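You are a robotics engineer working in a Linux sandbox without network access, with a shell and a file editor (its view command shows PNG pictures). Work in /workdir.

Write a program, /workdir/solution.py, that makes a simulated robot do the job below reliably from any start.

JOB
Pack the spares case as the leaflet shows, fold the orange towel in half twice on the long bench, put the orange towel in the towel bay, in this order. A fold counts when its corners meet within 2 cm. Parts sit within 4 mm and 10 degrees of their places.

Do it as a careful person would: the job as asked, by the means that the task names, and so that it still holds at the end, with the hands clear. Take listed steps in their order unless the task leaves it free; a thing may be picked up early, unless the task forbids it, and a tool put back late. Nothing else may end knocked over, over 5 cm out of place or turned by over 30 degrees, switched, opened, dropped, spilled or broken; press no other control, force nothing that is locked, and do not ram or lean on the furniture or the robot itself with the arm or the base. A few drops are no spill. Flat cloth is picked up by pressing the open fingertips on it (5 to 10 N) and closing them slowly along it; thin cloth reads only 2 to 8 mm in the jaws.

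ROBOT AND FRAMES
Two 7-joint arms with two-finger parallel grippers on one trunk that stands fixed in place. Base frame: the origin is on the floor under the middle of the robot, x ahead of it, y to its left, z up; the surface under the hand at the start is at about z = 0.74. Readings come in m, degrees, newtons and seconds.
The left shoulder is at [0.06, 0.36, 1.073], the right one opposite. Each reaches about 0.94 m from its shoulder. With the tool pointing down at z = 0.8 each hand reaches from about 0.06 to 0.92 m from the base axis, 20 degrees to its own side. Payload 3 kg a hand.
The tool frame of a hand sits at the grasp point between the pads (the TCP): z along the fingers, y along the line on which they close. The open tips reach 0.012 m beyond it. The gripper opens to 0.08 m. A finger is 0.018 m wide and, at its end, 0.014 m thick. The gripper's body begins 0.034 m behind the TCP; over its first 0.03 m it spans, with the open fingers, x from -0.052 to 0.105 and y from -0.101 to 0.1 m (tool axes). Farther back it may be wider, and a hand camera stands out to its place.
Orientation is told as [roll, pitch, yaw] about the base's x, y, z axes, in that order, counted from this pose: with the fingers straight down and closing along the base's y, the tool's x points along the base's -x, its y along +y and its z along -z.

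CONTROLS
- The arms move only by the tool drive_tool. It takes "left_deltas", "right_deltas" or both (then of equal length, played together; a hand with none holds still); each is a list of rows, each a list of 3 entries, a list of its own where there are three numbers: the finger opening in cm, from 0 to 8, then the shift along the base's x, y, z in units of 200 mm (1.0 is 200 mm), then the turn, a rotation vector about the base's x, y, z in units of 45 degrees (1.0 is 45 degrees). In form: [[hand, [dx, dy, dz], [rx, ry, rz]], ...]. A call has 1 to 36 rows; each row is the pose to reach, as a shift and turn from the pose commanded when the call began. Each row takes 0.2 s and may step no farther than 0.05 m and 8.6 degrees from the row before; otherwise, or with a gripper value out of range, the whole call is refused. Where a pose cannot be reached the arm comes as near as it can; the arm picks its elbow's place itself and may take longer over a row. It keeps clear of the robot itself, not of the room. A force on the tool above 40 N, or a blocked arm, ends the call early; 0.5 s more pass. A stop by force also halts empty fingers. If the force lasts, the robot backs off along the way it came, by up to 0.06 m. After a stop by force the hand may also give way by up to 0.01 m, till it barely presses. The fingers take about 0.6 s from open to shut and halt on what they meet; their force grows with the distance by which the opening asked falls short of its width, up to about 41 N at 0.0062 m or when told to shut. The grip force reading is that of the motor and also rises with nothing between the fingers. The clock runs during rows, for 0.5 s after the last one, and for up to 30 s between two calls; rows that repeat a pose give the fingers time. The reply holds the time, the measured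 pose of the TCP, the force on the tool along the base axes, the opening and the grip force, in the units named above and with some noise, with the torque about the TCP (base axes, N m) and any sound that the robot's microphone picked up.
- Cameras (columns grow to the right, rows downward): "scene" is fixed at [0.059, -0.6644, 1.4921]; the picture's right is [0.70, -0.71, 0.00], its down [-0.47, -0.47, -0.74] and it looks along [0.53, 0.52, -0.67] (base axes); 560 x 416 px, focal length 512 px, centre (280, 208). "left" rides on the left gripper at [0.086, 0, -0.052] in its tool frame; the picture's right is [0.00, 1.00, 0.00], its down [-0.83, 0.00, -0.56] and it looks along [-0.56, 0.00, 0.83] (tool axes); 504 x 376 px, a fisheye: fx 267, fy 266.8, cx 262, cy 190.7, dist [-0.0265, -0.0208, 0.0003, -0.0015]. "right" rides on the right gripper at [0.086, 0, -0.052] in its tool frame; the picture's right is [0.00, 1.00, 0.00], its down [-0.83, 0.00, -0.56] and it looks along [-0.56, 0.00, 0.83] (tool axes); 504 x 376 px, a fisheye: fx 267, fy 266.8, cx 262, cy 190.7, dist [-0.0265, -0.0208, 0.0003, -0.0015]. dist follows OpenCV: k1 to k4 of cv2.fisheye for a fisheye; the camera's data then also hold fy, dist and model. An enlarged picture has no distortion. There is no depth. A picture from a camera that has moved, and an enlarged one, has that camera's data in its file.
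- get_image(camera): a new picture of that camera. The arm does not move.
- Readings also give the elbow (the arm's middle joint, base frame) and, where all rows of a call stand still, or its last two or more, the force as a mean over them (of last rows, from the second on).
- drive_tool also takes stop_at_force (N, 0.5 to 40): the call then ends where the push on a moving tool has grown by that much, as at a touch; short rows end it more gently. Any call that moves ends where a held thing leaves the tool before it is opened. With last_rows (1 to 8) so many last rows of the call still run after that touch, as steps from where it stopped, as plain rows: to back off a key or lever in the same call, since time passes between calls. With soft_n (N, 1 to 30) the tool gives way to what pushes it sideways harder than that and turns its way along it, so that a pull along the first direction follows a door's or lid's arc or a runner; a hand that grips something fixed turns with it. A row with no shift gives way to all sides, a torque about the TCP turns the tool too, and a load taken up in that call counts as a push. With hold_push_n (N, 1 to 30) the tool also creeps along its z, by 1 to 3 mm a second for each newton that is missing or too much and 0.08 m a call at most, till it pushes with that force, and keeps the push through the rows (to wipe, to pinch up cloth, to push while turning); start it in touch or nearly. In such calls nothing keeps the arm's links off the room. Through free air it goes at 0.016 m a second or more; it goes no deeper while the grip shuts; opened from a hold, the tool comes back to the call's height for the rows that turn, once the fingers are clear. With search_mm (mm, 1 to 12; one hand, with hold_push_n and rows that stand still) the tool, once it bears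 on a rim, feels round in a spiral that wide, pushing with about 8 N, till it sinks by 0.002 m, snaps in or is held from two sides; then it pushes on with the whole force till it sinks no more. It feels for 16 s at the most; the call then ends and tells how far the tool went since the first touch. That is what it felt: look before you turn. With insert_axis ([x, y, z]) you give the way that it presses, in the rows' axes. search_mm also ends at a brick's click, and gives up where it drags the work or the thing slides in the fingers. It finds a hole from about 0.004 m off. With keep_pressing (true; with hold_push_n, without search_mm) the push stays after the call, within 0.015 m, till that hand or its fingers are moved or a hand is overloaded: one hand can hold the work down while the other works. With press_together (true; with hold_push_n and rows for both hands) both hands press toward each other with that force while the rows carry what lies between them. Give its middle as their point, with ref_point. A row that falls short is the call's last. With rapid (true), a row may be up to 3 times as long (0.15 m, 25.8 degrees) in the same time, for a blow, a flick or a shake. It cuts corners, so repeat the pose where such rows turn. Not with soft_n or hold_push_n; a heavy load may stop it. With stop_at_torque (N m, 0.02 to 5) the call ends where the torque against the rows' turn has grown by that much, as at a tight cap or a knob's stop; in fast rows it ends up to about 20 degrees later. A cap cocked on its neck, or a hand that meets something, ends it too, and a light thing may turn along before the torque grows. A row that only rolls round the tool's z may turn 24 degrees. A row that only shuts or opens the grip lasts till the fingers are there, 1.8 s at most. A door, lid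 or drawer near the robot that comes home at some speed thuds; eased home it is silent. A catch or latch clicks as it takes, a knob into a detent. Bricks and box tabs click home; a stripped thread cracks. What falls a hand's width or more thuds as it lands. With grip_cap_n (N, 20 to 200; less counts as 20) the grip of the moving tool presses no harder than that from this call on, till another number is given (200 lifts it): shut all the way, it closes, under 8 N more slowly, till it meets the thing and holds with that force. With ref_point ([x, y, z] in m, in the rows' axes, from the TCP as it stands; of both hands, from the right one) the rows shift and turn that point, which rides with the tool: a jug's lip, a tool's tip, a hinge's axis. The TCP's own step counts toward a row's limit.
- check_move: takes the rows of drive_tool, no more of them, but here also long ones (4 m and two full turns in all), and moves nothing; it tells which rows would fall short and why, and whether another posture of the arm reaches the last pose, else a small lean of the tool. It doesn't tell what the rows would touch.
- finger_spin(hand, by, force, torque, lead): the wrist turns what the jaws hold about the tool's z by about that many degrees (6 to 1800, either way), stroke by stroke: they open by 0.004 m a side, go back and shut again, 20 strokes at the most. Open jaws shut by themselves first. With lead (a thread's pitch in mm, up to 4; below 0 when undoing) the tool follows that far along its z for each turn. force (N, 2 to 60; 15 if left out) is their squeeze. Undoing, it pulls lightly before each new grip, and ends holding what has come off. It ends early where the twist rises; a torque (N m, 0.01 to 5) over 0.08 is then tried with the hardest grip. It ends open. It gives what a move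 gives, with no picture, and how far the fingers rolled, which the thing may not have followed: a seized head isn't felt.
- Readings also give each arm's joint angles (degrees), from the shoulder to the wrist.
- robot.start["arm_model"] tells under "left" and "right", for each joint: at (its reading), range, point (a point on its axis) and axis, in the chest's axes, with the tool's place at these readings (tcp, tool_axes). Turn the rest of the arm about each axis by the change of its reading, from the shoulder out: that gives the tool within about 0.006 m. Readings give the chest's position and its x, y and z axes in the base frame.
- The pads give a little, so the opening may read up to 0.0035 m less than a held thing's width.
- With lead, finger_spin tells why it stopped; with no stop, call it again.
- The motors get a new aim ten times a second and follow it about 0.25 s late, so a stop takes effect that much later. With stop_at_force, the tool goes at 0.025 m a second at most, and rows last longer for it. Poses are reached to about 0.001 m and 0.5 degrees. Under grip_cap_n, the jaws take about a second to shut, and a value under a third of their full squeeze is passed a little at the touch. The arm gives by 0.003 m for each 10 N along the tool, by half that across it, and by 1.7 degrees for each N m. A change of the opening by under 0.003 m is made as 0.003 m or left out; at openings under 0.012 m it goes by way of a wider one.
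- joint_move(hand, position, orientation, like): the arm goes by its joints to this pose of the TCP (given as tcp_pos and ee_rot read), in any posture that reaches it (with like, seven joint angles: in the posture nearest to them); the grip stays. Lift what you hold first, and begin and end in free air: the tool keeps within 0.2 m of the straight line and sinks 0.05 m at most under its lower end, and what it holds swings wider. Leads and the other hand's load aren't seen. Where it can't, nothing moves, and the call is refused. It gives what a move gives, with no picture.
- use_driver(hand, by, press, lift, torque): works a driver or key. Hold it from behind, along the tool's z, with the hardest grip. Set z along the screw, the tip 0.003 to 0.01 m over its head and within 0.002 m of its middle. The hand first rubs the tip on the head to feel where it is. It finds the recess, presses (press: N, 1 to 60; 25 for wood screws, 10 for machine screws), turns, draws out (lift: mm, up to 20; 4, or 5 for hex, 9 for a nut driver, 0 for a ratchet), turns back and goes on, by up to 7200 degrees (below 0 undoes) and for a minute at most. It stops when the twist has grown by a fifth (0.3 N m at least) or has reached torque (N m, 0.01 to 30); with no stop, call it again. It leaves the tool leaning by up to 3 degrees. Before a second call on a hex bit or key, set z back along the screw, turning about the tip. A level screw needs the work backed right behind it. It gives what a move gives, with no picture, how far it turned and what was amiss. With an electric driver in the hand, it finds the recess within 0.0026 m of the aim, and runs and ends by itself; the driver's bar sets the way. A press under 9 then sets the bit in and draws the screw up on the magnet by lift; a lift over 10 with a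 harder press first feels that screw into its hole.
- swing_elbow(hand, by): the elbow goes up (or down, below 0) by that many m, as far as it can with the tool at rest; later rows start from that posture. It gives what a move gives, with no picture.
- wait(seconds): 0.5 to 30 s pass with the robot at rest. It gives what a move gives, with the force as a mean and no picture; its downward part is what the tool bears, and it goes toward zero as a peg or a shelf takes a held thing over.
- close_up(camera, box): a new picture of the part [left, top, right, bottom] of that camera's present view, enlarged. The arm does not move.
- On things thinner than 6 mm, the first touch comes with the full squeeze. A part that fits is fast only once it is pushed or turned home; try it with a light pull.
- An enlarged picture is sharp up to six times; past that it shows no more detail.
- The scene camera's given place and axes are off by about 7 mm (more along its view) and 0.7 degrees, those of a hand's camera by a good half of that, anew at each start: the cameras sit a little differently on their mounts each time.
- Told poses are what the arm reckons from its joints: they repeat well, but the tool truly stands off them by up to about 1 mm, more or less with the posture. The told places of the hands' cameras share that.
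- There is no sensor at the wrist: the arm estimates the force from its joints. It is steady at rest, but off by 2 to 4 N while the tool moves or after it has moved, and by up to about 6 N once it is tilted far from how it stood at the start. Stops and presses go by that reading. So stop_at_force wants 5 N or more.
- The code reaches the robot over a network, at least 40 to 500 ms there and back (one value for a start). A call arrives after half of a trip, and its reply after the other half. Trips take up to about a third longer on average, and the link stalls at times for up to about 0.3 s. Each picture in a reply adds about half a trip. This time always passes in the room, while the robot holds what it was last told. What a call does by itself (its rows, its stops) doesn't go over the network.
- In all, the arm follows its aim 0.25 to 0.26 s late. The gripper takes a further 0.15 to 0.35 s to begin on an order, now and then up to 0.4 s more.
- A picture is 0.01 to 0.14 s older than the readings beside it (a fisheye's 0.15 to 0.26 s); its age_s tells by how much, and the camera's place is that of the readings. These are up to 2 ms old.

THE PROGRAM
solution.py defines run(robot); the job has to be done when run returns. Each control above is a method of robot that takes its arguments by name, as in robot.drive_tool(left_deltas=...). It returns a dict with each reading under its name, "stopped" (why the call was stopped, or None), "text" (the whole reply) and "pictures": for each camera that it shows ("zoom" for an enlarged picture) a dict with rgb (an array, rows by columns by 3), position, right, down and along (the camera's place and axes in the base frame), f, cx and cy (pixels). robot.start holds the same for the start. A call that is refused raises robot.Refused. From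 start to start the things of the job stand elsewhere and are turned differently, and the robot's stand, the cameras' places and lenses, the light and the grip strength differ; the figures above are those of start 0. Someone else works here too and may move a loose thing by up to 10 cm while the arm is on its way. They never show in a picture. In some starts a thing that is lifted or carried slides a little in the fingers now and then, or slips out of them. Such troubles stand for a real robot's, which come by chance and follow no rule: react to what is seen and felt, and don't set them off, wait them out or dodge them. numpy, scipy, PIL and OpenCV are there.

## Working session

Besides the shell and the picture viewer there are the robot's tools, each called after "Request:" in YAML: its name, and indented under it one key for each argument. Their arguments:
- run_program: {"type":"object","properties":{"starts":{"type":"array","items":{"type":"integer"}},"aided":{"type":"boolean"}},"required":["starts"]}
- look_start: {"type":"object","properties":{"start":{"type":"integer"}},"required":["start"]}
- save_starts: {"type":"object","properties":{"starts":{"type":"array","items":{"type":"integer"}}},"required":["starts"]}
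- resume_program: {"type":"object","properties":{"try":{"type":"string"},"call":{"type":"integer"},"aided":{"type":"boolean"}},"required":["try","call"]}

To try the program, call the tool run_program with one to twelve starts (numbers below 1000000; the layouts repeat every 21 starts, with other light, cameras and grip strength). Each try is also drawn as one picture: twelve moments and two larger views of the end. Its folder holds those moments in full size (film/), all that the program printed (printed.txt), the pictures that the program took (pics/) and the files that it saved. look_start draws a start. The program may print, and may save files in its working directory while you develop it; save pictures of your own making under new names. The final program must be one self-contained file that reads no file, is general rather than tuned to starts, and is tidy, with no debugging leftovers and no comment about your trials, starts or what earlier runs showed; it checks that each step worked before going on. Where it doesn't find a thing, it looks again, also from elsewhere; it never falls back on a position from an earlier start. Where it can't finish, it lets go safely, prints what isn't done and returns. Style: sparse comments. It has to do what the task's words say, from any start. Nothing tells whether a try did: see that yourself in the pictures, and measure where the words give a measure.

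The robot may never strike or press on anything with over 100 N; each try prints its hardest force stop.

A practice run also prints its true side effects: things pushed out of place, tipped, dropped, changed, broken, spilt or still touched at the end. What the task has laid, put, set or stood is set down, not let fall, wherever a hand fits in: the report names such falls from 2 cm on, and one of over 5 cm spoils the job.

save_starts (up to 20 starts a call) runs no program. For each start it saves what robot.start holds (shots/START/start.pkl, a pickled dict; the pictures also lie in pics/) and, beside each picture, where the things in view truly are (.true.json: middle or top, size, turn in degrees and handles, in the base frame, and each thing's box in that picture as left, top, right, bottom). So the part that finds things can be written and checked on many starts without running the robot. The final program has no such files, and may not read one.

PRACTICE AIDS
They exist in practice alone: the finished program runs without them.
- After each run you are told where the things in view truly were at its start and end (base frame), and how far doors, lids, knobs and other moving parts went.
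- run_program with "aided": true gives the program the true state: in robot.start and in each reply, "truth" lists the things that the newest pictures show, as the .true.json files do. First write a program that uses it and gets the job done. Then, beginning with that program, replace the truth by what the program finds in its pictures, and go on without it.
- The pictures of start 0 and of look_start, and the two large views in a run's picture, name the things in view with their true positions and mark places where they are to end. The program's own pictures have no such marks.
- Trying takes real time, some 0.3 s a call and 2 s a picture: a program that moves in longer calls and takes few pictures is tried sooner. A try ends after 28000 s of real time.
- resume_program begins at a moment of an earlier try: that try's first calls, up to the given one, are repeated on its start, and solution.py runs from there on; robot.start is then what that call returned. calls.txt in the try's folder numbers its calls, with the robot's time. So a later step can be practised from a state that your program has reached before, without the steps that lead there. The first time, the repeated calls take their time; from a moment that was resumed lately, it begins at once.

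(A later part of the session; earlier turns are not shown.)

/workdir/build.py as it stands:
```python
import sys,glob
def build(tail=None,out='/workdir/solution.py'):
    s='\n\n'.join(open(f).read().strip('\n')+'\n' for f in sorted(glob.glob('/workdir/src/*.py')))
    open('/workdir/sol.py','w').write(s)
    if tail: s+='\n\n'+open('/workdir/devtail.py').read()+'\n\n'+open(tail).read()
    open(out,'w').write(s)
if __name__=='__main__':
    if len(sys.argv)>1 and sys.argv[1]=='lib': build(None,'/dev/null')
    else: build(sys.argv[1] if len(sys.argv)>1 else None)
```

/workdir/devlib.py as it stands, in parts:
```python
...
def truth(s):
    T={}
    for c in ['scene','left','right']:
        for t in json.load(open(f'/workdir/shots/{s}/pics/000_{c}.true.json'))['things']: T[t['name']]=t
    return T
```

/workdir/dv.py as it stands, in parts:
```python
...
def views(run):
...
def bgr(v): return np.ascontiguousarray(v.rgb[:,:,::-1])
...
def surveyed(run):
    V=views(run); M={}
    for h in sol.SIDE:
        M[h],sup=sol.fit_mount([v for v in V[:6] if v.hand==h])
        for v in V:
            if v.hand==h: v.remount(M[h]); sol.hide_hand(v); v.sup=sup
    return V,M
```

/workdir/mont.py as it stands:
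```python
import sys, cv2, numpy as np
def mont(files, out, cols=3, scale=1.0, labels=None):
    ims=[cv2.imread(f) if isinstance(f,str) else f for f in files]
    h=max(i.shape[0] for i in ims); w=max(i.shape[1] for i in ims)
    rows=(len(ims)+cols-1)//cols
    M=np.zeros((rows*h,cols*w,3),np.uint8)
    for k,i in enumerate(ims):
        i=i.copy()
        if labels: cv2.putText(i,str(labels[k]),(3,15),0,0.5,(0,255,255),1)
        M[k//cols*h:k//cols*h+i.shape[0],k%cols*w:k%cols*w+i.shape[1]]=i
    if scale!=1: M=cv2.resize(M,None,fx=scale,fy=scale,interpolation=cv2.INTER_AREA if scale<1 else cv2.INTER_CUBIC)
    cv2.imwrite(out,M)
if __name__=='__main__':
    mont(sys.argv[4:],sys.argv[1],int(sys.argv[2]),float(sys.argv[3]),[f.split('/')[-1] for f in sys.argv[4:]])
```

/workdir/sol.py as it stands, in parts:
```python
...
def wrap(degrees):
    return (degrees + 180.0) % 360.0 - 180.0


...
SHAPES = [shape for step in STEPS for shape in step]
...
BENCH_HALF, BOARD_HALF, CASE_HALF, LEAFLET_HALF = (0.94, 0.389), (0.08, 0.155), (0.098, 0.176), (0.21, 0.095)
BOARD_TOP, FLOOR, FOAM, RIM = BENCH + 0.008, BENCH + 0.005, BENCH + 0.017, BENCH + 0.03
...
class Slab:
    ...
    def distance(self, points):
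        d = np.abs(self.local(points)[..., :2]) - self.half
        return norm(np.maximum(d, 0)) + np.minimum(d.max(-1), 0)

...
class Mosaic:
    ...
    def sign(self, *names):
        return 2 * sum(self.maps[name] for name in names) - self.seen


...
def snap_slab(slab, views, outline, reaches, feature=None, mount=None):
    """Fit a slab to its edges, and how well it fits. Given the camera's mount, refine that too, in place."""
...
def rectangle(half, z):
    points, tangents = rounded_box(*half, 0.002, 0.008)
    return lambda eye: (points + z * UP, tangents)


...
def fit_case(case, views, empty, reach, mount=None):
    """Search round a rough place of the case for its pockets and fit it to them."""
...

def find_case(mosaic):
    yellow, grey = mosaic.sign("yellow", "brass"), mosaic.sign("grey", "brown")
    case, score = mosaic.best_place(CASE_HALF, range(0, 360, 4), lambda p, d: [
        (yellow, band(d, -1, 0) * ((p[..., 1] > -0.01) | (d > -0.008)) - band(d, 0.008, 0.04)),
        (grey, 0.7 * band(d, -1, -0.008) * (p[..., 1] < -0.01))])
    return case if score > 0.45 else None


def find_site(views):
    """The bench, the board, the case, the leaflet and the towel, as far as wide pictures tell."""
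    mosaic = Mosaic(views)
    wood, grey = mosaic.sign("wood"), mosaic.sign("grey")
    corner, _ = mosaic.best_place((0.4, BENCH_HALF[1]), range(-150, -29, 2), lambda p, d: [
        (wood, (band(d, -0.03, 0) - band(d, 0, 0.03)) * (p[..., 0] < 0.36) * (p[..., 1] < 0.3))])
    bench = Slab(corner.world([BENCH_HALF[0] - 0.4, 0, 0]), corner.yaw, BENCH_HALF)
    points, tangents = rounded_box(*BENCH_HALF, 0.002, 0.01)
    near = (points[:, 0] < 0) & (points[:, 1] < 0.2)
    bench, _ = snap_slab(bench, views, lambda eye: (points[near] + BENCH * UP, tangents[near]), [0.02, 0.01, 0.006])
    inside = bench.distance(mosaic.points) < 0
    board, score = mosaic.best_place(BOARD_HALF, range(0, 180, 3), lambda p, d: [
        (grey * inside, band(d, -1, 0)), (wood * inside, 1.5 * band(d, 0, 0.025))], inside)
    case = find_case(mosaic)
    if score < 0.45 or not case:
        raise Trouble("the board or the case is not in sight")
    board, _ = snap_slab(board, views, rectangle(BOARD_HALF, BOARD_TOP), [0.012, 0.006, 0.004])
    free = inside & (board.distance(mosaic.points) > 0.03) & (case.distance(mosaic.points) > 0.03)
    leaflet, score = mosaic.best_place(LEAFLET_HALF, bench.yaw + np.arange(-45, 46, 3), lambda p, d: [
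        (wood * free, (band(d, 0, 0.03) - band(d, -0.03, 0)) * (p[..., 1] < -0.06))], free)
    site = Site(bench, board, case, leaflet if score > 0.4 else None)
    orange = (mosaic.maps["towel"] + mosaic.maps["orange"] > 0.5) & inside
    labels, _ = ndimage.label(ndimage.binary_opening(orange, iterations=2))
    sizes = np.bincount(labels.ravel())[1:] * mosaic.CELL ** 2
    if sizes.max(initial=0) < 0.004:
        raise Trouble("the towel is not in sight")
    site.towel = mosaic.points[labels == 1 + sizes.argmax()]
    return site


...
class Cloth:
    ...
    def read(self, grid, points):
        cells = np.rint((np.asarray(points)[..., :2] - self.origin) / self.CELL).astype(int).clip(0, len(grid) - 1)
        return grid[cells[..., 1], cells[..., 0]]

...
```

Request:
run_program:
  starts: [10,11,12,13,14,16,17,18,19,20]
  aided: true

```text
start 10: the program ran to its end; ended at 44 s after 33 calls; force stops 0; side effects: none; picture: runs/053_start10/film.png
truly, at the start (base frame, m): yellow spares case middle [0.541, -0.5, 0.755], turned 154.0 degrees; green grease pot middle [0.505, 0.188, 0.764], turned -163.0 degrees; orange seal pot middle [0.437, 0.019, 0.755], turned -176.0 degrees; blue line spool middle [0.342, 0.073, 0.759], turned 31.0 degrees; teal defog bottle middle [0.7, 0.202, 0.754], turned -88.0 degrees; marker beacon middle [0.615, 0.135, 0.779], turned 48.0 degrees; black valve stopper middle [0.609, 0.081, 0.763], turned -161.0 degrees; brass valve insert middle [0.557, 0.061, 0.76], turned 10.0 degrees; pink mouthpiece middle [0.576, 0.248, 0.751], turned -174.0 degrees; purple torch battery middle [0.695, 0.066, 0.749], turned -13.0 degrees; inflator nipple middle [0.515, 0.068, 0.769], turned 118.0 degrees;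 orange towel middle [0.604, -0.104, 0.756], its own corners [[0.584, -0.166, 0.743], [0.504, -0.104, 0.757], [0.556, 0.004, 0.743], [0.736, -0.166, 0.776]], 44% lying open; long bench top [0.699, -0.69, 0.74], turned -90.0 degrees; towel bay top [0.505, -0.573, 0.745], turned 154.0 degrees; spares board middle [0.505, 0.14, 0.748], turned -90.0 degrees
truly, at the end (base frame, m): yellow spares case middle [0.541, -0.5, 0.755], turned 154.0 degrees; green grease pot middle [0.505, 0.188, 0.764], turned -163.0 degrees; orange seal pot middle [0.437, 0.019, 0.755], turned -176.0 degrees; blue line spool middle [0.342, 0.073, 0.759], turned 31.0 degrees; teal defog bottle middle [0.7, 0.202, 0.754], turned -88.0 degrees; marker beacon middle [0.615, 0.135, 0.779], turned 48.0 degrees; black valve stopper middle [0.609, 0.081, 0.763], turned -161.0 degrees; brass valve insert middle [0.557, 0.061, 0.76], turned 10.0 degrees; pink mouthpiece middle [0.576, 0.248, 0.751], turned -174.0 degrees; purple torch battery middle [0.695, 0.066, 0.749], turned -13.0 degrees; inflator nipple middle [0.515, 0.068, 0.769], turned 118.0 degrees; orange towel middle [0.604, -0.104, 0.756], its own corners [[0.584, -0.166, 0.743], [0.504, -0.104, 0.757], [0.556, 0.004, 0.743], [0.736, -0.166, 0.776]], 44% lying open; long bench top [0.699, -0.69, 0.74], turned -90.0 degrees; towel bay top [0.505, -0.573, 0.745], turned 154.0 degrees; spares leaflet middle [0.938, -0.185, 0.873], turned -90.0 degrees

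start 11: the program ran to its end; ended at 42 s after 33 calls; force stops 0; side effects: none; picture: runs/053_start11/film.png
truly, at the start (base frame, m): yellow spares case middle [0.587, -0.467, 0.755], turned -176.0 degrees; green grease pot middle [0.623, 0.189, 0.764], turned -27.0 degrees; orange seal pot middle [0.566, 0.205, 0.768], turned -79.0 degrees; blue line spool middle [0.472, 0.142, 0.761], turned 86.0 degrees; teal defog bottle middle [0.495, 0.22, 0.782], turned -3.0 degrees; marker beacon middle [0.428, 0.079, 0.751], turned -180.0 degrees; black valve stopper middle [0.421, 0.161, 0.763], turned -85.0 degrees; brass valve insert middle [0.739, 0.137, 0.751], turned 1.0 degrees; pink mouthpiece middle [0.562, 0.127, 0.767], turned 102.0 degrees; purple torch battery middle [0.576, 0.282, 0.772], turned -2.0 degrees; inflator nipple middle [0.409, 0.242, 0.769], turned 176.0 degrees; orange towel middle [0.652, -0.111, 0.76], its own corners [[0.624, -0.147, 0.743], [0.573, -0.058, 0.744], [0.597, -0.137, 0.803], [0.729, -0.217, 0.743]], 29% lying open; long bench top [0.749, -0.64, 0.74], turned -90.0 degrees; towel bay top [0.592, -0.549, 0.745], turned -176.0 degrees; spares board middle [0.555, 0.19, 0.748], turned -90.0 degrees
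truly, at the end (base frame, m): yellow spares case middle [0.587, -0.467, 0.755], turned -176.0 degrees; green grease pot middle [0.623, 0.189, 0.764], turned -27.0 degrees; orange seal pot middle [0.566, 0.205, 0.768], turned -79.0 degrees; blue line spool middle [0.472, 0.142, 0.761], turned 86.0 degrees; teal defog bottle middle [0.495, 0.22, 0.782], turned -3.0 degrees; marker beacon middle [0.428, 0.079, 0.751], turned -180.0 degrees; black valve stopper middle [0.421, 0.161, 0.763], turned -85.0 degrees; brass valve insert middle [0.739, 0.137, 0.751], turned 1.0 degrees; pink mouthpiece middle [0.562, 0.127, 0.767], turned 102.0 degrees; purple torch battery middle [0.576, 0.282, 0.772], turned -2.0 degrees; inflator nipple middle [0.409, 0.242, 0.769], turned 176.0 degrees; orange towel middle [0.652, -0.111, 0.76], its own corners [[0.624, -0.147, 0.743], [0.573, -0.058, 0.744], [0.597, -0.137, 0.803], [0.729, -0.217, 0.743]], 29% lying open; long bench top [0.749, -0.64, 0.74], turned -90.0 degrees; towel bay top [0.592, -0.549, 0.745], turned -176.0 degrees; spares board middle [0.555, 0.19, 0.748], turned -90.0 degrees

start 12: the program ran to its end; ended at 38 s after 33 calls; force stops 0; side effects: none; picture: runs/053_start12/film.png
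truly, at the start (base frame, m): yellow spares case middle [0.501, -0.447, 0.755], turned 16.0 degrees; green grease pot middle [0.415, 0.239, 0.761], turned -99.0 degrees; orange seal pot middle [0.331, 0.107, 0.768], turned -10.0 degrees; blue line spool middle [0.389, 0.058, 0.759], turned -19.0 degrees; teal defog bottle middle [0.383, 0.119, 0.782], turned 10.0 degrees; marker beacon middle [0.445, 0.033, 0.751], turned -175.0 degrees; black valve stopper middle [0.438, 0.139, 0.763], turned 140.0 degrees; brass valve insert middle [0.593, 0.132, 0.76], turned -153.0 degrees; pink mouthpiece middle [0.519, 0.216, 0.767], turned 2.0 degrees; purple torch battery middle [0.269, 0.164, 0.749], turned 93.0 degrees; inflator nipple middle [0.593, 0.029, 0.748], turned -176.0 degrees; orange towel middle [0.549, -0.131, 0.764], its own corners [[0.534, -0.178, 0.743], [0.465, -0.107, 0.752], [0.5, -0.048, 0.772], [0.589, -0.218, 0.748]], 26% lying open; long bench top [0.649, -0.69, 0.74], turned -90.0 degrees; towel bay top [0.479, -0.368, 0.745], turned 16.0 degrees; spares board middle [0.467, 0.145, 0.748], turned -90.0 degrees
truly, at the end (base frame, m): yellow spares case middle [0.501, -0.447, 0.755], turned 16.0 degrees; green grease pot middle [0.415, 0.239, 0.761], turned -99.0 degrees; orange seal pot middle [0.331, 0.107, 0.768], turned -10.0 degrees; blue line spool middle [0.389, 0.058, 0.759], turned -19.0 degrees; teal defog bottle middle [0.383, 0.119, 0.782], turned 10.0 degrees; marker beacon middle [0.445, 0.033, 0.751], turned -175.0 degrees; black valve stopper middle [0.438, 0.139, 0.763], turned 140.0 degrees; brass valve insert middle [0.593, 0.132, 0.76], turned -153.0 degrees; pink mouthpiece middle [0.519, 0.216, 0.767], turned 2.0 degrees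; purple torch battery middle [0.269, 0.164, 0.749], turned 93.0 degrees; inflator nipple middle [0.593, 0.029, 0.748], turned -176.0 degrees; orange towel middle [0.549, -0.131, 0.764], its own corners [[0.534, -0.178, 0.743], [0.465, -0.107, 0.752], [0.5, -0.048, 0.772], [0.589, -0.218, 0.748]], 26% lying open; long bench top [0.649, -0.69, 0.74], turned -90.0 degrees; towel bay top [0.479, -0.368, 0.745], turned 16.0 degrees; spares leaflet middle [0.914, -0.269, 0.873], turned -92.0 degrees

start 13: the program ran to its end; ended at 46 s after 33 calls; force stops 0; side effects: none; picture: runs/053_start13/film.png
truly, at the start (base frame, m): yellow spares case middle [0.511, -0.398, 0.755], turned 143.0 degrees; green grease pot middle [0.572, 0.196, 0.764], turned -87.0 degrees; orange seal pot middle [0.43, 0.3, 0.768], turned -32.0 degrees; blue line spool middle [0.444, 0.156, 0.761], turned 84.0 degrees; teal defog bottle middle [0.602, 0.27, 0.782], turned 5.0 degrees; marker beacon middle [0.655, 0.2, 0.779], turned -154.0 degrees; black valve stopper middle [0.325, 0.226, 0.754], turned -54.0 degrees; brass valve insert middle [0.604, 0.312, 0.76], turned 95.0 degrees; pink mouthpiece middle [0.508, 0.233, 0.767], turned -105.0 degrees; purple torch battery middle [0.558, 0.301, 0.78], turned -153.0 degrees; inflator nipple middle [0.599, 0.127, 0.748], turned 6.0 degrees; orange towel middle [0.614, -0.006, 0.759], its own corners [[0.583, -0.061, 0.743], [0.521, 0.021, 0.743], [0.568, 0.049, 0.787], [0.744, -0.091, 0.743]], 38% lying open; long bench top [0.699, -0.59, 0.74], turned -90.0 degrees; towel bay top [0.462, -0.464, 0.745], turned 143.0 degrees; spares board middle [0.506, 0.231, 0.748], turned -87.0 degrees; spares leaflet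 middle [0.896, -0.014, 0.873], turned -97.0 degrees
truly, at the end (base frame, m): yellow spares case middle [0.511, -0.398, 0.755], turned 143.0 degrees; green grease pot middle [0.572, 0.196, 0.764], turned -87.0 degrees; orange seal pot middle [0.43, 0.3, 0.768], turned -32.0 degrees; blue line spool middle [0.444, 0.156, 0.761], turned 84.0 degrees; teal defog bottle middle [0.602, 0.27, 0.782], turned 5.0 degrees; marker beacon middle [0.655, 0.2, 0.779], turned -154.0 degrees; black valve stopper middle [0.325, 0.226, 0.754], turned -54.0 degrees; brass valve insert middle [0.604, 0.312, 0.76], turned 95.0 degrees; pink mouthpiece middle [0.508, 0.233, 0.767], turned -105.0 degrees; purple torch battery middle [0.558, 0.301, 0.78], turned -153.0 degrees; inflator nipple middle [0.599, 0.127, 0.748], turned 6.0 degrees; orange towel middle [0.614, -0.006, 0.759], its own corners [[0.583, -0.061, 0.743], [0.521, 0.021, 0.743], [0.568, 0.049, 0.787], [0.744, -0.091, 0.743]], 38% lying open; long bench top [0.699, -0.59, 0.74], turned -90.0 degrees; towel bay top [0.462, -0.464, 0.745], turned 143.0 degrees; spares board middle [0.506, 0.231, 0.748], turned -87.0 degrees; spares leaflet middle [0.896, -0.014, 0.873], turned -97.0 degrees

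start 14: the program ran to its end; ended at 45 s after 33 calls; force stops 0; side effects: none; picture: runs/053_start14/film.png
truly, at the start (base frame, m): yellow spares case middle [0.501, -0.541, 0.755], turned 179.0 degrees; green grease pot middle [0.335, 0.184, 0.761], turned 17.0 degrees; orange seal pot middle [0.329, 0.116, 0.768], turned 173.0 degrees; blue line spool middle [0.304, 0.043, 0.761], turned 5.0 degrees; teal defog bottle middle [0.5, 0.157, 0.782], turned -20.0 degrees; marker beacon middle [0.458, 0.066, 0.779], turned -42.0 degrees; black valve stopper middle [0.515, -0.029, 0.755], turned -1.0 degrees; brass valve insert middle [0.414, 0.139, 0.76], turned 104.0 degrees; pink mouthpiece middle [0.59, 0.055, 0.767], turned 119.0 degrees; purple torch battery middle [0.541, 0.167, 0.78], turned 8.0 degrees; inflator nipple middle [0.469, 0.003, 0.761], turned -19.0 degrees; orange towel middle [0.541, -0.198, 0.758], its own corners [[0.499, -0.247, 0.743], [0.452, -0.157, 0.743], [0.515, -0.129, 0.786], [0.65, -0.308, 0.743]], 39% lying open; long bench top [0.649, -0.74, 0.74], turned -90.0 degrees; towel bay top [0.499, -0.623, 0.745], turned 179.0 degrees; spares board middle [0.455, 0.09, 0.748], turned -90.0 degrees; spares leaflet middle [0.851, -0.315, 0.873], turned -100.0 degrees
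truly, at the end (base frame, m): yellow spares case middle [0.501, -0.541, 0.755], turned 179.0 degrees; green grease pot middle [0.335, 0.184, 0.761], turned 17.0 degrees; orange seal pot middle [0.329, 0.116, 0.768], turned 173.0 degrees; blue line spool middle [0.304, 0.043, 0.761], turned 5.0 degrees; teal defog bottle middle [0.5, 0.157, 0.782], turned -20.0 degrees; marker beacon middle [0.458, 0.066, 0.779], turned -42.0 degrees; black valve stopper middle [0.515, -0.029, 0.755], turned -1.0 degrees; brass valve insert middle [0.414, 0.139, 0.76], turned 104.0 degrees; pink mouthpiece middle [0.59, 0.055, 0.767], turned 119.0 degrees; purple torch battery middle [0.541, 0.167, 0.78], turned 8.0 degrees; inflator nipple middle [0.469, 0.003, 0.761], turned -19.0 degrees; orange towel middle [0.541, -0.198, 0.758], its own corners [[0.499, -0.247, 0.743], [0.452, -0.157, 0.743], [0.515, -0.129, 0.786], [0.65, -0.308, 0.743]], 39% lying open; long bench top [0.649, -0.74, 0.74], turned -90.0 degrees; towel bay top [0.499, -0.623, 0.745], turned 179.0 degrees; spares leaflet middle [0.851, -0.315, 0.873], turned -100.0 degrees

start 16: the program ran to its end; ended at 48 s after 33 calls; force stops 0; side effects: none; picture: runs/053_start16/film.png
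truly, at the start (base frame, m): yellow spares case middle [0.51, -0.507, 0.755], turned 90.0 degrees; green grease pot middle [0.536, 0.052, 0.761], turned -146.0 degrees; orange seal pot middle [0.414, 0.132, 0.768], turned 7.0 degrees; blue line spool middle [0.453, 0.214, 0.761], turned 170.0 degrees; teal defog bottle middle [0.306, 0.207, 0.782], turned 87.0 degrees; marker beacon middle [0.637, 0.22, 0.751], turned -88.0 degrees; black valve stopper middle [0.267, 0.029, 0.755], turned -143.0 degrees; brass valve insert middle [0.272, 0.123, 0.751], turned 96.0 degrees; pink mouthpiece middle [0.468, 0.127, 0.767], turned -103.0 degrees; purple torch battery middle [0.589, 0.146, 0.78], turned -104.0 degrees; inflator nipple middle [0.551, 0.197, 0.769], turned 147.0 degrees; orange towel middle [0.524, -0.127, 0.763], its own corners [[0.509, -0.172, 0.743], [0.442, -0.101, 0.754], [0.468, -0.04, 0.777], [0.569, -0.219, 0.747]], 27% lying open; long bench top [0.649, -0.69, 0.74], turned -90.0 degrees; towel bay top [0.428, -0.507, 0.745], turned 90.0 degrees; spares board middle [0.453, 0.143, 0.748], turned -88.0 degrees; spares leaflet middle [0.878, -0.266, 0.873], turned -100.0 degrees
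truly, at the end (base frame, m): yellow spares case middle [0.51, -0.507, 0.755], turned 90.0 degrees; green grease pot middle [0.536, 0.052, 0.761], turned -146.0 degrees; orange seal pot middle [0.414, 0.132, 0.768], turned 7.0 degrees; blue line spool middle [0.453, 0.214, 0.761], turned 170.0 degrees; teal defog bottle middle [0.306, 0.207, 0.782], turned 87.0 degrees; marker beacon middle [0.637, 0.22, 0.751], turned -88.0 degrees; black valve stopper middle [0.267, 0.029, 0.755], turned -143.0 degrees; brass valve insert middle [0.272, 0.123, 0.751], turned 96.0 degrees; pink mouthpiece middle [0.468, 0.127, 0.767], turned -103.0 degrees; purple torch battery middle [0.589, 0.146, 0.78], turned -104.0 degrees; inflator nipple middle [0.551, 0.197, 0.769], turned 147.0 degrees; orange towel middle [0.524, -0.127, 0.763], its own corners [[0.509, -0.172, 0.743], [0.442, -0.101, 0.754], [0.468, -0.04, 0.777], [0.569, -0.219, 0.747]], 27% lying open; long bench top [0.649, -0.69, 0.74], turned -90.0 degrees; towel bay top [0.428, -0.507, 0.745], turned 90.0 degrees; spares leaflet middle [0.878, -0.266, 0.873], turned -100.0 degrees

start 17: the program ran to its end; ended at 41 s after 33 calls; force stops 0; side effects: none; picture: runs/053_start17/film.png
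truly, at the start (base frame, m): yellow spares case middle [0.527, -0.479, 0.755], turned -100.0 degrees; green grease pot middle [0.402, 0.141, 0.764], turned 11.0 degrees; orange seal pot middle [0.453, 0.178, 0.768], turned -90.0 degrees; blue line spool middle [0.378, 0.067, 0.761], turned 156.0 degrees; teal defog bottle middle [0.608, 0.199, 0.782], turned -67.0 degrees; marker beacon middle [0.52, 0.145, 0.779], turned -59.0 degrees; black valve stopper middle [0.399, 0.202, 0.763], turned -18.0 degrees; brass valve insert middle [0.688, 0.082, 0.751], turned 85.0 degrees; pink mouthpiece middle [0.509, 0.203, 0.767], turned 99.0 degrees; purple torch battery middle [0.701, 0.132, 0.749], turned -92.0 degrees; inflator nipple middle [0.493, 0.053, 0.761], turned 147.0 degrees; orange towel middle [0.62, -0.138, 0.761], its own corners [[0.596, -0.175, 0.743], [0.539, -0.09, 0.744], [0.56, -0.16, 0.799], [0.679, -0.238, 0.743]], 28% lying open; long bench top [0.699, -0.69, 0.74], turned -90.0 degrees; towel bay top [0.607, -0.494, 0.745], turned -100.0 degrees; spares board middle [0.505, 0.14, 0.748], turned -90.0 degrees
truly, at the end (base frame, m): yellow spares case middle [0.527, -0.479, 0.755], turned -100.0 degrees; green grease pot middle [0.402, 0.141, 0.764], turned 11.0 degrees; orange seal pot middle [0.453, 0.178, 0.768], turned -90.0 degrees; blue line spool middle [0.378, 0.067, 0.761], turned 156.0 degrees; teal defog bottle middle [0.608, 0.199, 0.782], turned -67.0 degrees; marker beacon middle [0.52, 0.145, 0.779], turned -59.0 degrees; black valve stopper middle [0.399, 0.202, 0.763], turned -18.0 degrees; brass valve insert middle [0.688, 0.082, 0.751], turned 85.0 degrees; pink mouthpiece middle [0.509, 0.203, 0.767], turned 99.0 degrees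; purple torch battery middle [0.701, 0.132, 0.749], turned -92.0 degrees; inflator nipple middle [0.493, 0.053, 0.761], turned 147.0 degrees; orange towel middle [0.62, -0.138, 0.761], its own corners [[0.596, -0.175, 0.743], [0.539, -0.09, 0.744], [0.56, -0.16, 0.799], [0.679, -0.238, 0.743]], 28% lying open; long bench top [0.699, -0.69, 0.74], turned -90.0 degrees; towel bay top [0.607, -0.494, 0.745], turned -100.0 degrees

start 18: the program ran to its end; ended at 44 s after 33 calls; force stops 0; side effects: none; picture: runs/053_start18/film.png
truly, at the start (base frame, m): yellow spares case middle [0.438, -0.456, 0.755], turned -173.0 degrees; green grease pot middle [0.417, 0.1, 0.761], turned 159.0 degrees; orange seal pot middle [0.375, 0.25, 0.768], turned 12.0 degrees; blue line spool middle [0.372, 0.175, 0.761], turned -115.0 degrees; teal defog bottle middle [0.578, 0.268, 0.782], turned 72.0 degrees; marker beacon middle [0.579, 0.123, 0.779], turned -105.0 degrees; black valve stopper middle [0.311, 0.201, 0.763], turned -133.0 degrees; brass valve insert middle [0.316, 0.089, 0.751], turned -178.0 degrees; pink mouthpiece middle [0.518, 0.263, 0.767], turned 177.0 degrees; purple torch battery middle [0.509, 0.128, 0.78], turned -175.0 degrees; inflator nipple middle [0.524, 0.174, 0.769], turned -54.0 degrees; orange towel middle [0.598, -0.09, 0.759], its own corners [[0.568, -0.138, 0.743], [0.512, -0.054, 0.743], [0.547, -0.041, 0.78], [0.721, -0.174, 0.743]], 36% lying open; long bench top [0.649, -0.64, 0.74], turned -90.0 degrees; towel bay top [0.449, -0.538, 0.745], turned -173.0 degrees; spares board middle [0.459, 0.193, 0.748], turned -90.0 degrees; spares leaflet middle [0.892, -0.103, 0.873], turned -98.0 degrees
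truly, at the end (base frame, m): yellow spares case middle [0.438, -0.456, 0.755], turned -173.0 degrees; green grease pot middle [0.417, 0.1, 0.761], turned 159.0 degrees; orange seal pot middle [0.375, 0.25, 0.768], turned 12.0 degrees; blue line spool middle [0.372, 0.175, 0.761], turned -115.0 degrees; teal defog bottle middle [0.578, 0.268, 0.782], turned 72.0 degrees; marker beacon middle [0.579, 0.123, 0.779], turned -105.0 degrees; black valve stopper middle [0.311, 0.201, 0.763], turned -133.0 degrees; brass valve insert middle [0.316, 0.089, 0.751], turned -178.0 degrees; pink mouthpiece middle [0.518, 0.263, 0.767], turned 177.0 degrees; purple torch battery middle [0.509, 0.128, 0.78], turned -175.0 degrees; inflator nipple middle [0.524, 0.174, 0.769], turned -54.0 degrees; orange towel middle [0.598, -0.09, 0.759], its own corners [[0.568, -0.138, 0.743], [0.512, -0.054, 0.743], [0.547, -0.041, 0.78], [0.721, -0.174, 0.743]], 36% lying open; long bench top [0.649, -0.64, 0.74], turned -90.0 degrees; towel bay top [0.449, -0.538, 0.745], turned -173.0 degrees; spares board middle [0.459, 0.193, 0.748], turned -90.0 degrees

start 19: the program ran to its end; ended at 45 s after 33 calls; force stops 0; side effects: none; picture: runs/053_start19/film.png
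truly, at the start (base frame, m): yellow spares case middle [0.569, -0.381, 0.755], turned -84.0 degrees; green grease pot middle [0.626, 0.183, 0.764], turned 1.0 degrees; orange seal pot middle [0.412, 0.126, 0.768], turned -88.0 degrees; blue line spool middle [0.464, 0.123, 0.761], turned 169.0 degrees; teal defog bottle middle [0.412, 0.211, 0.782], turned 92.0 degrees; marker beacon middle [0.682, 0.142, 0.779], turned -90.0 degrees; black valve stopper middle [0.527, 0.106, 0.763], turned 92.0 degrees; brass valve insert middle [0.625, 0.287, 0.751], turned -4.0 degrees; pink mouthpiece middle [0.496, 0.216, 0.767], turned 155.0 degrees; purple torch battery middle [0.473, 0.279, 0.772], turned 154.0 degrees; inflator nipple middle [0.751, 0.204, 0.748], turned 90.0 degrees; orange towel middle [0.646, -0.076, 0.757], its own corners [[0.631, -0.136, 0.743], [0.545, -0.081, 0.755], [0.602, 0.029, 0.743], [0.783, -0.143, 0.764]], 41% lying open; long bench top [0.749, -0.64, 0.74], turned -90.0 degrees; towel bay top [0.651, -0.372, 0.745], turned -84.0 degrees; spares board middle [0.56, 0.18, 0.748], turned -90.0 degrees
truly, at the end (base frame, m): yellow spares case middle [0.569, -0.381, 0.755], turned -84.0 degrees; green grease pot middle [0.626, 0.183, 0.764], turned 1.0 degrees; orange seal pot middle [0.412, 0.126, 0.768], turned -88.0 degrees; blue line spool middle [0.464, 0.123, 0.761], turned 169.0 degrees; teal defog bottle middle [0.412, 0.211, 0.782], turned 92.0 degrees; marker beacon middle [0.682, 0.142, 0.779], turned -90.0 degrees; black valve stopper middle [0.527, 0.106, 0.763], turned 92.0 degrees; brass valve insert middle [0.625, 0.287, 0.751], turned -4.0 degrees; pink mouthpiece middle [0.496, 0.216, 0.767], turned 155.0 degrees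; purple torch battery middle [0.473, 0.279, 0.772], turned 154.0 degrees; inflator nipple middle [0.751, 0.204, 0.748], turned 90.0 degrees; orange towel middle [0.646, -0.076, 0.757], its own corners [[0.631, -0.136, 0.743], [0.545, -0.081, 0.755], [0.602, 0.029, 0.743], [0.783, -0.143, 0.764]], 41% lying open; long bench top [0.749, -0.64, 0.74], turned -90.0 degrees; towel bay top [0.651, -0.372, 0.745], turned -84.0 degrees; spares board middle [0.56, 0.18, 0.748], turned -90.0 degrees

start 20: the program ran to its end; ended at 49 s after 33 calls; force stops 0; side effects: none; picture: runs/053_start20/film.png
truly, at the start (base frame, m): yellow spares case middle [0.492, -0.475, 0.755], turned -105.0 degrees; green grease pot middle [0.532, 0.025, 0.764], turned -109.0 degrees; orange seal pot middle [0.547, 0.196, 0.755], turned 177.0 degrees; blue line spool middle [0.611, 0.088, 0.761], turned -12.0 degrees; teal defog bottle middle [0.336, 0.15, 0.782], turned -8.0 degrees; marker beacon middle [0.376, 0.053, 0.779], turned -7.0 degrees; black valve stopper middle [0.44, -0.06, 0.755], turned 80.0 degrees; brass valve insert middle [0.509, 0.095, 0.76], turned 169.0 degrees; pink mouthpiece middle [0.389, 0.129, 0.767], turned -138.0 degrees; purple torch battery middle [0.336, 0.041, 0.78], turned 166.0 degrees; inflator nipple middle [0.474, 0.151, 0.769], turned -112.0 degrees; orange towel middle [0.572, -0.168, 0.759], its own corners [[0.54, -0.219, 0.743], [0.482, -0.135, 0.743], [0.52, -0.126, 0.779], [0.696, -0.255, 0.743]], 36% lying open; long bench top [0.649, -0.74, 0.74], turned -90.0 degrees; towel bay top [0.571, -0.496, 0.745], turned -105.0 degrees; spares board middle [0.464, 0.086, 0.748], turned -96.0 degrees; spares leaflet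 middle [0.855, -0.294, 0.873], turned -103.0 degrees
truly, at the end (base frame, m): yellow spares case middle [0.492, -0.475, 0.755], turned -105.0 degrees; green grease pot middle [0.532, 0.025, 0.764], turned -109.0 degrees; orange seal pot middle [0.547, 0.196, 0.755], turned 177.0 degrees; blue line spool middle [0.611, 0.088, 0.761], turned -12.0 degrees; teal defog bottle middle [0.336, 0.15, 0.782], turned -8.0 degrees; marker beacon middle [0.376, 0.053, 0.779], turned -7.0 degrees; black valve stopper middle [0.44, -0.06, 0.755], turned 80.0 degrees; brass valve insert middle [0.509, 0.095, 0.76], turned 169.0 degrees; pink mouthpiece middle [0.389, 0.129, 0.767], turned -138.0 degrees; purple torch battery middle [0.336, 0.041, 0.78], turned 166.0 degrees; inflator nipple middle [0.474, 0.151, 0.769], turned -112.0 degrees; orange towel middle [0.572, -0.168, 0.759], its own corners [[0.54, -0.219, 0.743], [0.482, -0.135, 0.743], [0.52, -0.126, 0.779], [0.696, -0.255, 0.743]], 36% lying open; long bench top [0.649, -0.74, 0.74], turned -90.0 degrees; towel bay top [0.571, -0.496, 0.745], turned -105.0 degrees; spares leaflet middle [0.855, -0.294, 0.873], turned -103.0 degrees
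```

```bash
cd /workdir; for d in runs/05[123]_start*; do echo $d $(grep -E "board|case|FAIL" $d/log.txt | cut -d' ' -f2- | tr '\n' '|'); done; sed -n 128,180p src/70_towel.py
```

```text
runs/051_start0 spares board [-0.0003 -0.0037] 179.7|yellow spares case [ 0.004 -0.01 ] 1.0|board 0.84124684|case 0.6997397 [-0.0002 -0.0015 -0.755 ] -0.32366713608894315|
runs/051_start15 spares board [-0.0007 -0.0017] -179.9|yellow spares case [ 0.022 -0. ] 2.0|board 0.858233|case 0.22909813 [ 0.004 -0.0022 -0.755 ] 0.34748842643159605|
runs/051_start2 spares board [ 0.0024 -0.002 ] -179.5|yellow spares case [ 0.005 -0.008] 1.0|
runs/052_start1 spares board [-0.0031 -0.0004] 179.9|yellow spares case [-0.001 -0.008] 0.0|board 0.8935938|case 0.7471243 [-0.0019 0.0017 -0.755 ] 0.722965593612912|
runs/052_start3 spares board [ 0.0003 -0.0002] 179.5|yellow spares case [ 0.009 -0.004] 2.0|board 0.8457796|case 0.7039893 [-0.002 -0.0006 -0.755 ] -0.38133812814680823|
runs/052_start4 spares board [-0.0044 0.0012] 179.9|yellow spares case [ 0.006 -0.005] 2.0|board 0.88919693|case 0.79968244 [ 0.0005 -0.0021 -0.755 ] 0.4403298080062541|
runs/052_start5 spares board [ 0.0007 -0.0008] -179.9|yellow spares case [-0.168 -0.019] 178.0|board 0.9078344|case 0.025468593 [-0.1646 -0.0061 -0.755 ] -179.60932236245083|
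runs/052_start6 spares board [ 0.0008 -0.002 ] 179.4|yellow spares case [ 0.01 -0.003] 2.0|board 0.8268497|case 0.7513156 [-0.0006 0.0004 -0.755 ] 0.31549250873410983|
runs/052_start7 spares board [ 0.0006 -0.0006] -179.9|yellow spares case [ 0.009 -0.009] 1.0|board 0.8542062|case 0.7288471 [-0.0013 0.0007 -0.755 ] 0.374172044379975|
runs/052_start8 spares board [0.0018 0.0013] -179.4|yellow spares case [ 0.014 -0.01 ] 3.0|board 0.754053|case 0.70457995 [-0.0005 0.0008 -0.755 ] 0.21031712452565898|
runs/052_start9 spares board [ 0.0009 -0.0014] -180.0|yellow spares case [0.012 0.001] 1.0|board 0.8473415|case 0.747141 [ 0.0013 0.001 -0.755 ] 0.590253518876807|
runs/053_start10 spares board [ 0.001 -0.0011] 179.9|yellow spares case [ 0.009 -0.01 ] 2.0|board 0.87109214|case 0.712864 [ 0.0003 0.0024 -0.755 ] -0.3120462564995421|
runs/053_start11 spares board [-0.0015 0.0004] -180.0|yellow spares case [ 0.003 -0.003] 0.0|board 0.94778603|case 0.74304307 [-0.0008 0.0016 -0.755 ] -0.22178335803744176|
runs/053_start12 spares board [-0.001 -0.0008] 179.4|yellow spares case [ 0.009 -0.013] 0.0|board 0.86730564|case 0.64203584 [-0.0004 -0.0015 -0.755 ] -0.42914511256054766|
runs/053_start13 spares board [0.002 0.0004] 179.7|yellow spares case [ 0.009 -0.002] 1.0|board 0.8531075|case 0.73319066 [ 0.0004 0.0013 -0.755 ] -0.08345891327175536|
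runs/053_start14 spares board [ 0.0015 -0.0016] 180.0|yellow spares case [ 0.009 -0.009] -3.0|board 0.85349965|case 0.7814168 [ 0.0004 0.0009 -0.755 ] -0.25824043272064046|
runs/053_start16 spares board [-0.0004 -0.0005] 179.7|yellow spares case [ 0.01 -0.013] 2.0|board 0.8578638|case 0.6821813 [ 0.0009 -0.0005 -0.755 ] -0.33608150026282146|
runs/053_start17 spares board [-0.0001 -0.0005] 179.8|yellow spares case [ 0.003 -0.011] 0.0|board 0.88537127|case 0.79655206 [-0.001 0.0001 -0.755 ] -0.21845458656275696|
runs/053_start18 spares board [ 0.0004 -0.0014] 179.9|yellow spares case [ 0.002 -0.004] 1.0|board 0.7747846|case 0.7778755 [ 0.0009 0.0004 -0.755 ] 0.6292373287170676|
runs/053_start19 spares board [-0.0031 -0.0008] -179.7|yellow spares case [ 0.001 -0.009] 0.0|board 0.86799794|case 0.7671776 [-0.0012 -0.0007 -0.755 ] -0.42835002879917283|
runs/053_start20 spares board [ 0.001 -0.0008] -179.5|yellow spares case [ 0.008 -0.005] 1.0|board 0.8792739|case 0.7338184 [ 0. 0.0009 -0.755 ] 0.20793812290730784|
        """Lift the cloth between both hands and draw it out on the bench, sideways to their line."""
        rig = self.rig
        left, right = (rig.pose(hand)[0] for hand in SIDE)
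        middle, line0, span0 = (left + right) / 2, heading(left - right), norm(left - right)
        way, top = bearing(line - 90 * sense), BENCH + drop + 0.045

        def through(stops, **options):
            poses = [self.hold_poses(*stop) for stop in stops]
            return rig.move_both({hand: [pose[hand] for pose in poses] for hand in SIDE}, **options)

        start, sweep = at(end - (drop + run) * way, top), wrap(line - 90) - wrap(line0 - 90)
        lifted = at(middle, min(top, BENCH + 0.205))
        stops = [(lifted, line0, span0)] + [(at(lifted + t * (start - lifted), top), line0 + t * sweep, span0)
                                            for t in np.linspace(0.2, 1, 5)]
        stopped = through(stops, rest=2)
        if not stopped and span > span0 + 0.004:
            through([(start, line, max(span - 0.015, span0)), (start, line, span)], stop_at_force=9, pace=0.4)
        span = norm(rig.pose("left")[0] - rig.pose("right")[0])
        stops = [(at(end - back * way, BENCH + height), line, span, share * roll * sense) for back, height, share in (
            (drop + run, drop + 0.02, 1), (drop + run - 0.05, 0.72 * drop + 0.025, 1),
            (0.68 * drop + run - 0.05, 0.58 * drop + 0.025, 1), (-0.012, low + 0.02, 0.6), (0, low, 0))]
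        if through(stops, rest=2):
            stopped = True
            through(stops[-2:])
        held = all(rig.opening(hand) > 0.002 for hand in SIDE)
        self.release(SIDE, 0.045)
        self.place = end - drop / 2 * way
        return held and not stopped

    # Spreading

    def edge_holds(self, cloth):
        """Pairs of spots on one edge of the towel, most promising first, with the length of cloth between them."""
        def hold(corner, k):
            return corner.point + self.INSET * corner.ways[k] + 0.03 * corner.ways[1 - k], corner.ways[k]

        plans = []
        for a, b in itertools.permutations([corner for corner in cloth.corners if corner.score > 0.12], 2):
            chord = b.point - a.point
            if 0.13 < norm(chord) < self.EDGE + 0.025:
                skew = max(angle(a.ways[0], chord), angle(b.ways[1], -chord))
                promise = np.sqrt(a.score * b.score) * (0.6 + norm(chord) / self.EDGE) / (1 + (skew / 50) ** 2)
                plans.append((promise, [hold(a, 0), hold(b, 1)], self.EDGE - 2 * self.INSET))
        for corner, k in itertools.product(cloth.corners, (0, 1)):
            length = min(corner.lengths[k], self.EDGE)
            if length > 0.135:
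                end = corner.point + (length - 0.02) * corner.ways[k]
                end = cloth.outline[norm(cloth.outline - end).argmin()]
                along = unit(end - corner.point)
                spot = end + 0.03 * np.cross(UP, along) * (1 - 2 * k)
                holds = [hold(corner, k), (spot, -along)][::1 - 2 * k]
                plans.append((corner.score * length / self.EDGE, holds, 0))
        return sorted(plans, key=lambda plan: -plan[0] * 0.5 ** sum(self.misses(spot) for spot, _ in plan[1]))
```

```bash
cd /workdir && python3 build.py lib && cat tmp/s5.py; cat > tmp/g1.py <<'E'
import sys; sys.path.insert(0,'/workdir')
from dv import *
from sol import *
V,M=surveyed('/workdir/runs/052_start5'); V2,M2=surveyed('/workdir/runs/051_start15')
ims=[bgr(V[k]) for k in (7,9)]+[bgr(V2[k]) for k in (16,17,18)]
ims=[cv2.resize(i,(int(i.shape[1]*376/i.shape[0]),376)) for i in ims]
a=np.hstack(ims[:2]); b=np.hstack(ims[2:]); w=max(a.shape[1],b.shape[1])
cv2.imwrite('tmp/m.png',np.vstack([np.pad(x,((0,0),(0,w-x.shape[1]),(0,0))) for x in (a,b)]))
E
python3 tmp/g1.py
```

```text
import sys; sys.path.insert(0,'/workdir')
from dv import *
from sol import *
PAL=dict(wood=(90,130,170),grey=(128,128,128),yellow=(0,255,255),towel=(0,80,200),brown=(30,30,80),blue=(255,60,0),orange=(0,150,255),green=(0,200,0),pink=(200,150,255),red=(0,0,255),teal=(200,200,0),brass=(0,150,150),purple=(200,0,150))
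np.set_printoptions(precision=3,suppress=True)
ims=[]
for s in (15,0,2):
    V,M=surveyed(f'/workdir/runs/051_start{s}'); print(M,V[0].sup,V[1].sup); T=V[-1].truth
    m=Mosaic(V[6:10]); site=find_site(V[6:10])
    im=np.uint8(sum(m.maps[n][...,None]*np.array(c) for n,c in PAL.items())); im=cv2.resize(im,None,fx=1.5,fy=1.5)
    for sl in (site.bench,site.board,site.case,site.leaflet):
        for q in sl.border(0,.01) if sl else []: cv2.circle(im,(int((q[1]+1.1)*300),int(q[0]*300)),1,(255,255,255),-1)
    for n,sl,k in (('long bench',site.bench,'top'),('spares board',site.board,'centre'),('yellow spares case',site.case,'centre')):
        print('  ',n,(sl.centre-T[n][k])[:2],round(wrap(sl.yaw-T[n]['yaw']),1),end='')
    print()
    ims.append(np.hstack([im[::-1,::-1]]+[cv2.resize(bgr(v),(523,390)) for v in (V[7],V[9])]))
cv2.imwrite('tmp/m.png',np.vstack(ims))
```

View /workdir/tmp/m.png

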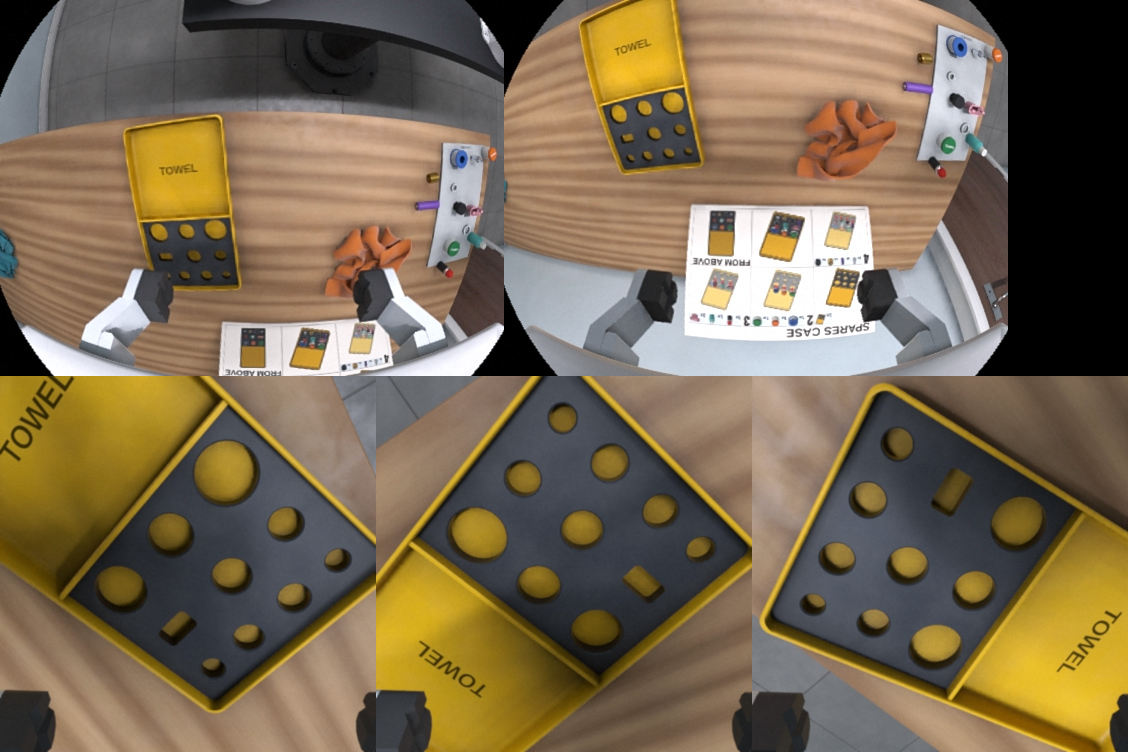

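```bash
cd /workdir && python3 - <<'E'
import re
s=open('src/35_survey.py').read()
s=s.replace('''def find_case(mosaic):
    yellow, grey = mosaic.sign("yellow", "brass"), mosaic.sign("grey", "brown")
''','''def find_case(mosaic, bench):
    outside = bench.distance(mosaic.points) > 0
    yellow, grey = mosaic.sign("yellow", "brass"), np.where(outside, -1, mosaic.sign("grey", "brown"))
''').replace("case = find_case(mosaic)","case = find_case(mosaic, bench)")
open('src/35_survey.py','w').write(s)
E
python3 build.py lib; cat > tmp/g2.py <<'E'
import sys; sys.path.insert(0,'/workdir')
from dv import *
from sol import *
import glob,copy
np.set_printoptions(precision=1,suppress=True,linewidth=200)
D={}
for run in sorted(glob.glob('/workdir/runs/05[123]_start*'),key=lambda r:int(r.split('start')[1])):
    s=int(run.split('start')[1]); V,M=surveyed(run); T=V[-1].truth
    try: site=find_site(V[6:10])
    except Trouble as e: print(s,e); continue
    b=(site.bench.centre-T['long bench']['top'])@site.bench.axes*1000
    c=(site.case.centre-T['yellow spares case']['centre'])[:2]*1000
    out=[s,'bench',b[:2],round(wrap(site.bench.yaw-T['long bench']['yaw']),1),'case',c,round(wrap(site.case.yaw-T['yellow spares case']['yaw'])), 'leaf',site.leaflet is not None]
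    if len(V)>=19:
        site.board,sup=snap_slab(site.board,V[10:16],rectangle(BOARD_HALF,BOARD_TOP),[.008,.004,.002,.0015],mount=M['left'])
        out+=['board',(site.board.centre-T['spares board']['centre'])[:2]*1000,round(sup,2)]
        case,sup=fit_case(site.case,V[16:19],SHAPES,.03,M['right'])
        out+=['fit',(case.centre-T['yellow spares case']['centre'])[:2]*1000,round(wrap(case.yaw-T['yellow spares case']['yaw']),1),round(sup,2)]
        if sup>.5: site.case=case
        D[s]=(run,site,M)
    print(*out)
pickle.dump(D,open('tmp/sites.pkl','wb'))
E
python3 tmp/g2.py; python3 -c "
import dv
V=dv.views('052_start5'); print(V[-1].truth['long bench']); print(V[-1].truth['black valve stopper']); print(V[-1].truth.keys())"
```

```text
0 bench [ -6.8 -10.8] -0.1 case [  4. -10.] 1 leaf True board [-1.5  0.1] 0.85 fit [-0.2 -1.5] -0.3 0.7
1 bench [-10.2  -9.9] 0.3 case [-1. -8.] 0 leaf True board [0.7 0.1] 0.89 fit [-1.9  1.7] 0.7 0.74
2 bench [-10.   -7.4] 0.1 case [ 5. -8.] 1 leaf True
3 bench [ -9.3 -10. ] -0.0 case [ 9. -4.] 2 leaf True board [-1.5 -0.3] 0.85 fit [-2.  -0.7] -0.4 0.7
4 bench [-13.   -9.1] 0.3 case [ 6. -5.] 2 leaf True board [-0.8 -1.9] 0.89 fit [ 0.5 -2.1] 0.4 0.79
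5 bench [-8.8 -9.9] -0.1 case [12. -9.] -2 leaf True board [ 0.5 -1. ] 0.91 fit [-17.6  -2.9] 1.8 0.0
6 bench [-7.5 -8.9] 0.1 case [10. -3.] 2 leaf True board [ 0.2 -1. ] 0.82 fit [-0.6  0.4] 0.3 0.74
7 bench [-9.3 -9.2] -0.0 case [ 9. -9.] 1 leaf True board [-0.  -0.1] 0.85 fit [-1.3  0.7] 0.4 0.72
8 bench [-11.3  -7.5] 0.0 case [ 14. -10.] 3 leaf True board [0.2 1.2] 0.75 fit [-0.5  0.8] 0.2 0.7
9 bench [-8.4 -9.6] 0.0 case [12.  1.] 1 leaf True board [ 0.4 -1.4] 0.85 fit [1.3 1. ] 0.6 0.74
10 bench [-8.3 -8.8] 0.1 case [  9. -10.] -2 leaf True board [-0.   0.4] 0.87 fit [0.3 2.4] -0.3 0.71
11 bench [-10.2 -10.2] 0.1 case [ 3. -3.] 0 leaf True board [-1.   0.5] 0.95 fit [-0.8  1.6] -0.2 0.73
12 bench [ -8.6 -12.2] -0.1 case [  9. -13.] 0 leaf True board [-0.8 -0.8] 0.87 fit [-0.5 -1.5] -0.4 0.64
13 bench [-10.3  -8.5] -0.0 case [ 9. -2.] 1 leaf True board [0.4 0.9] 0.85 fit [0.4 1.3] -0.1 0.73
14 bench [-8.2 -8.1] 0.0 case [ 9. -9.] -3 leaf True board [ 1.2 -1.2] 0.85 fit [0.4 0.9] -0.3 0.78
15 bench [-10.2  -9.9] -0.0 case [22. -0.] 2 leaf True board [-1.3 -0.8] 0.86 fit [-1.1  0.4] 0.3 0.69
16 bench [ -9.  -10.4] 0.0 case [ 10. -13.] 2 leaf True board [-0.7 -0.6] 0.86 fit [ 0.9 -0.5] -0.3 0.68
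17 bench [-8.7 -9. ] 0.1 case [  3. -11.] 0 leaf True board [-0.3 -0.4] 0.88 fit [-1.   0.1] -0.2 0.79
18 bench [-9.  -7.2] 0.2 case [ 2. -4.] 1 leaf True board [ 0.6 -1.3] 0.78 fit [0.9 0.4] 0.6 0.77
19 bench [-9.1 -9.7] 0.1 case [ 1. -9.] 0 leaf True board [-1.5 -0.8] 0.87 fit [-1.2 -0.7] -0.4 0.76
20 bench [-10.8  -3.8] 0.3 case [ 8. -5.] 1 leaf True board [ 0.9 -1. ] 0.88 fit [0.  0.9] 0.2 0.73
{'name': 'long bench', 'top': [0.749, -0.69, 0.74], 'size': [1.88, 0.778], 'yaw': -90.0}
{'name': 'black valve stopper', 'centre': [0.535, 0.13, 0.763], 'size': [0.029, 0.029, 0.03], 'yaw': 162.0, 'tilt': 0, 'foot_top_z': [0.748, 0.778]}
dict_keys(['yellow spares case', 'green grease pot', 'orange seal pot', 'blue line spool', 'teal defog bottle', 'marker beacon', 'black valve stopper', 'brass valve insert', 'pink mouthpiece', 'purple torch battery', 'inflator nipple', 'orange towel', 'long bench', 'towel bay', 'spares board', 'spares leaflet'])
```

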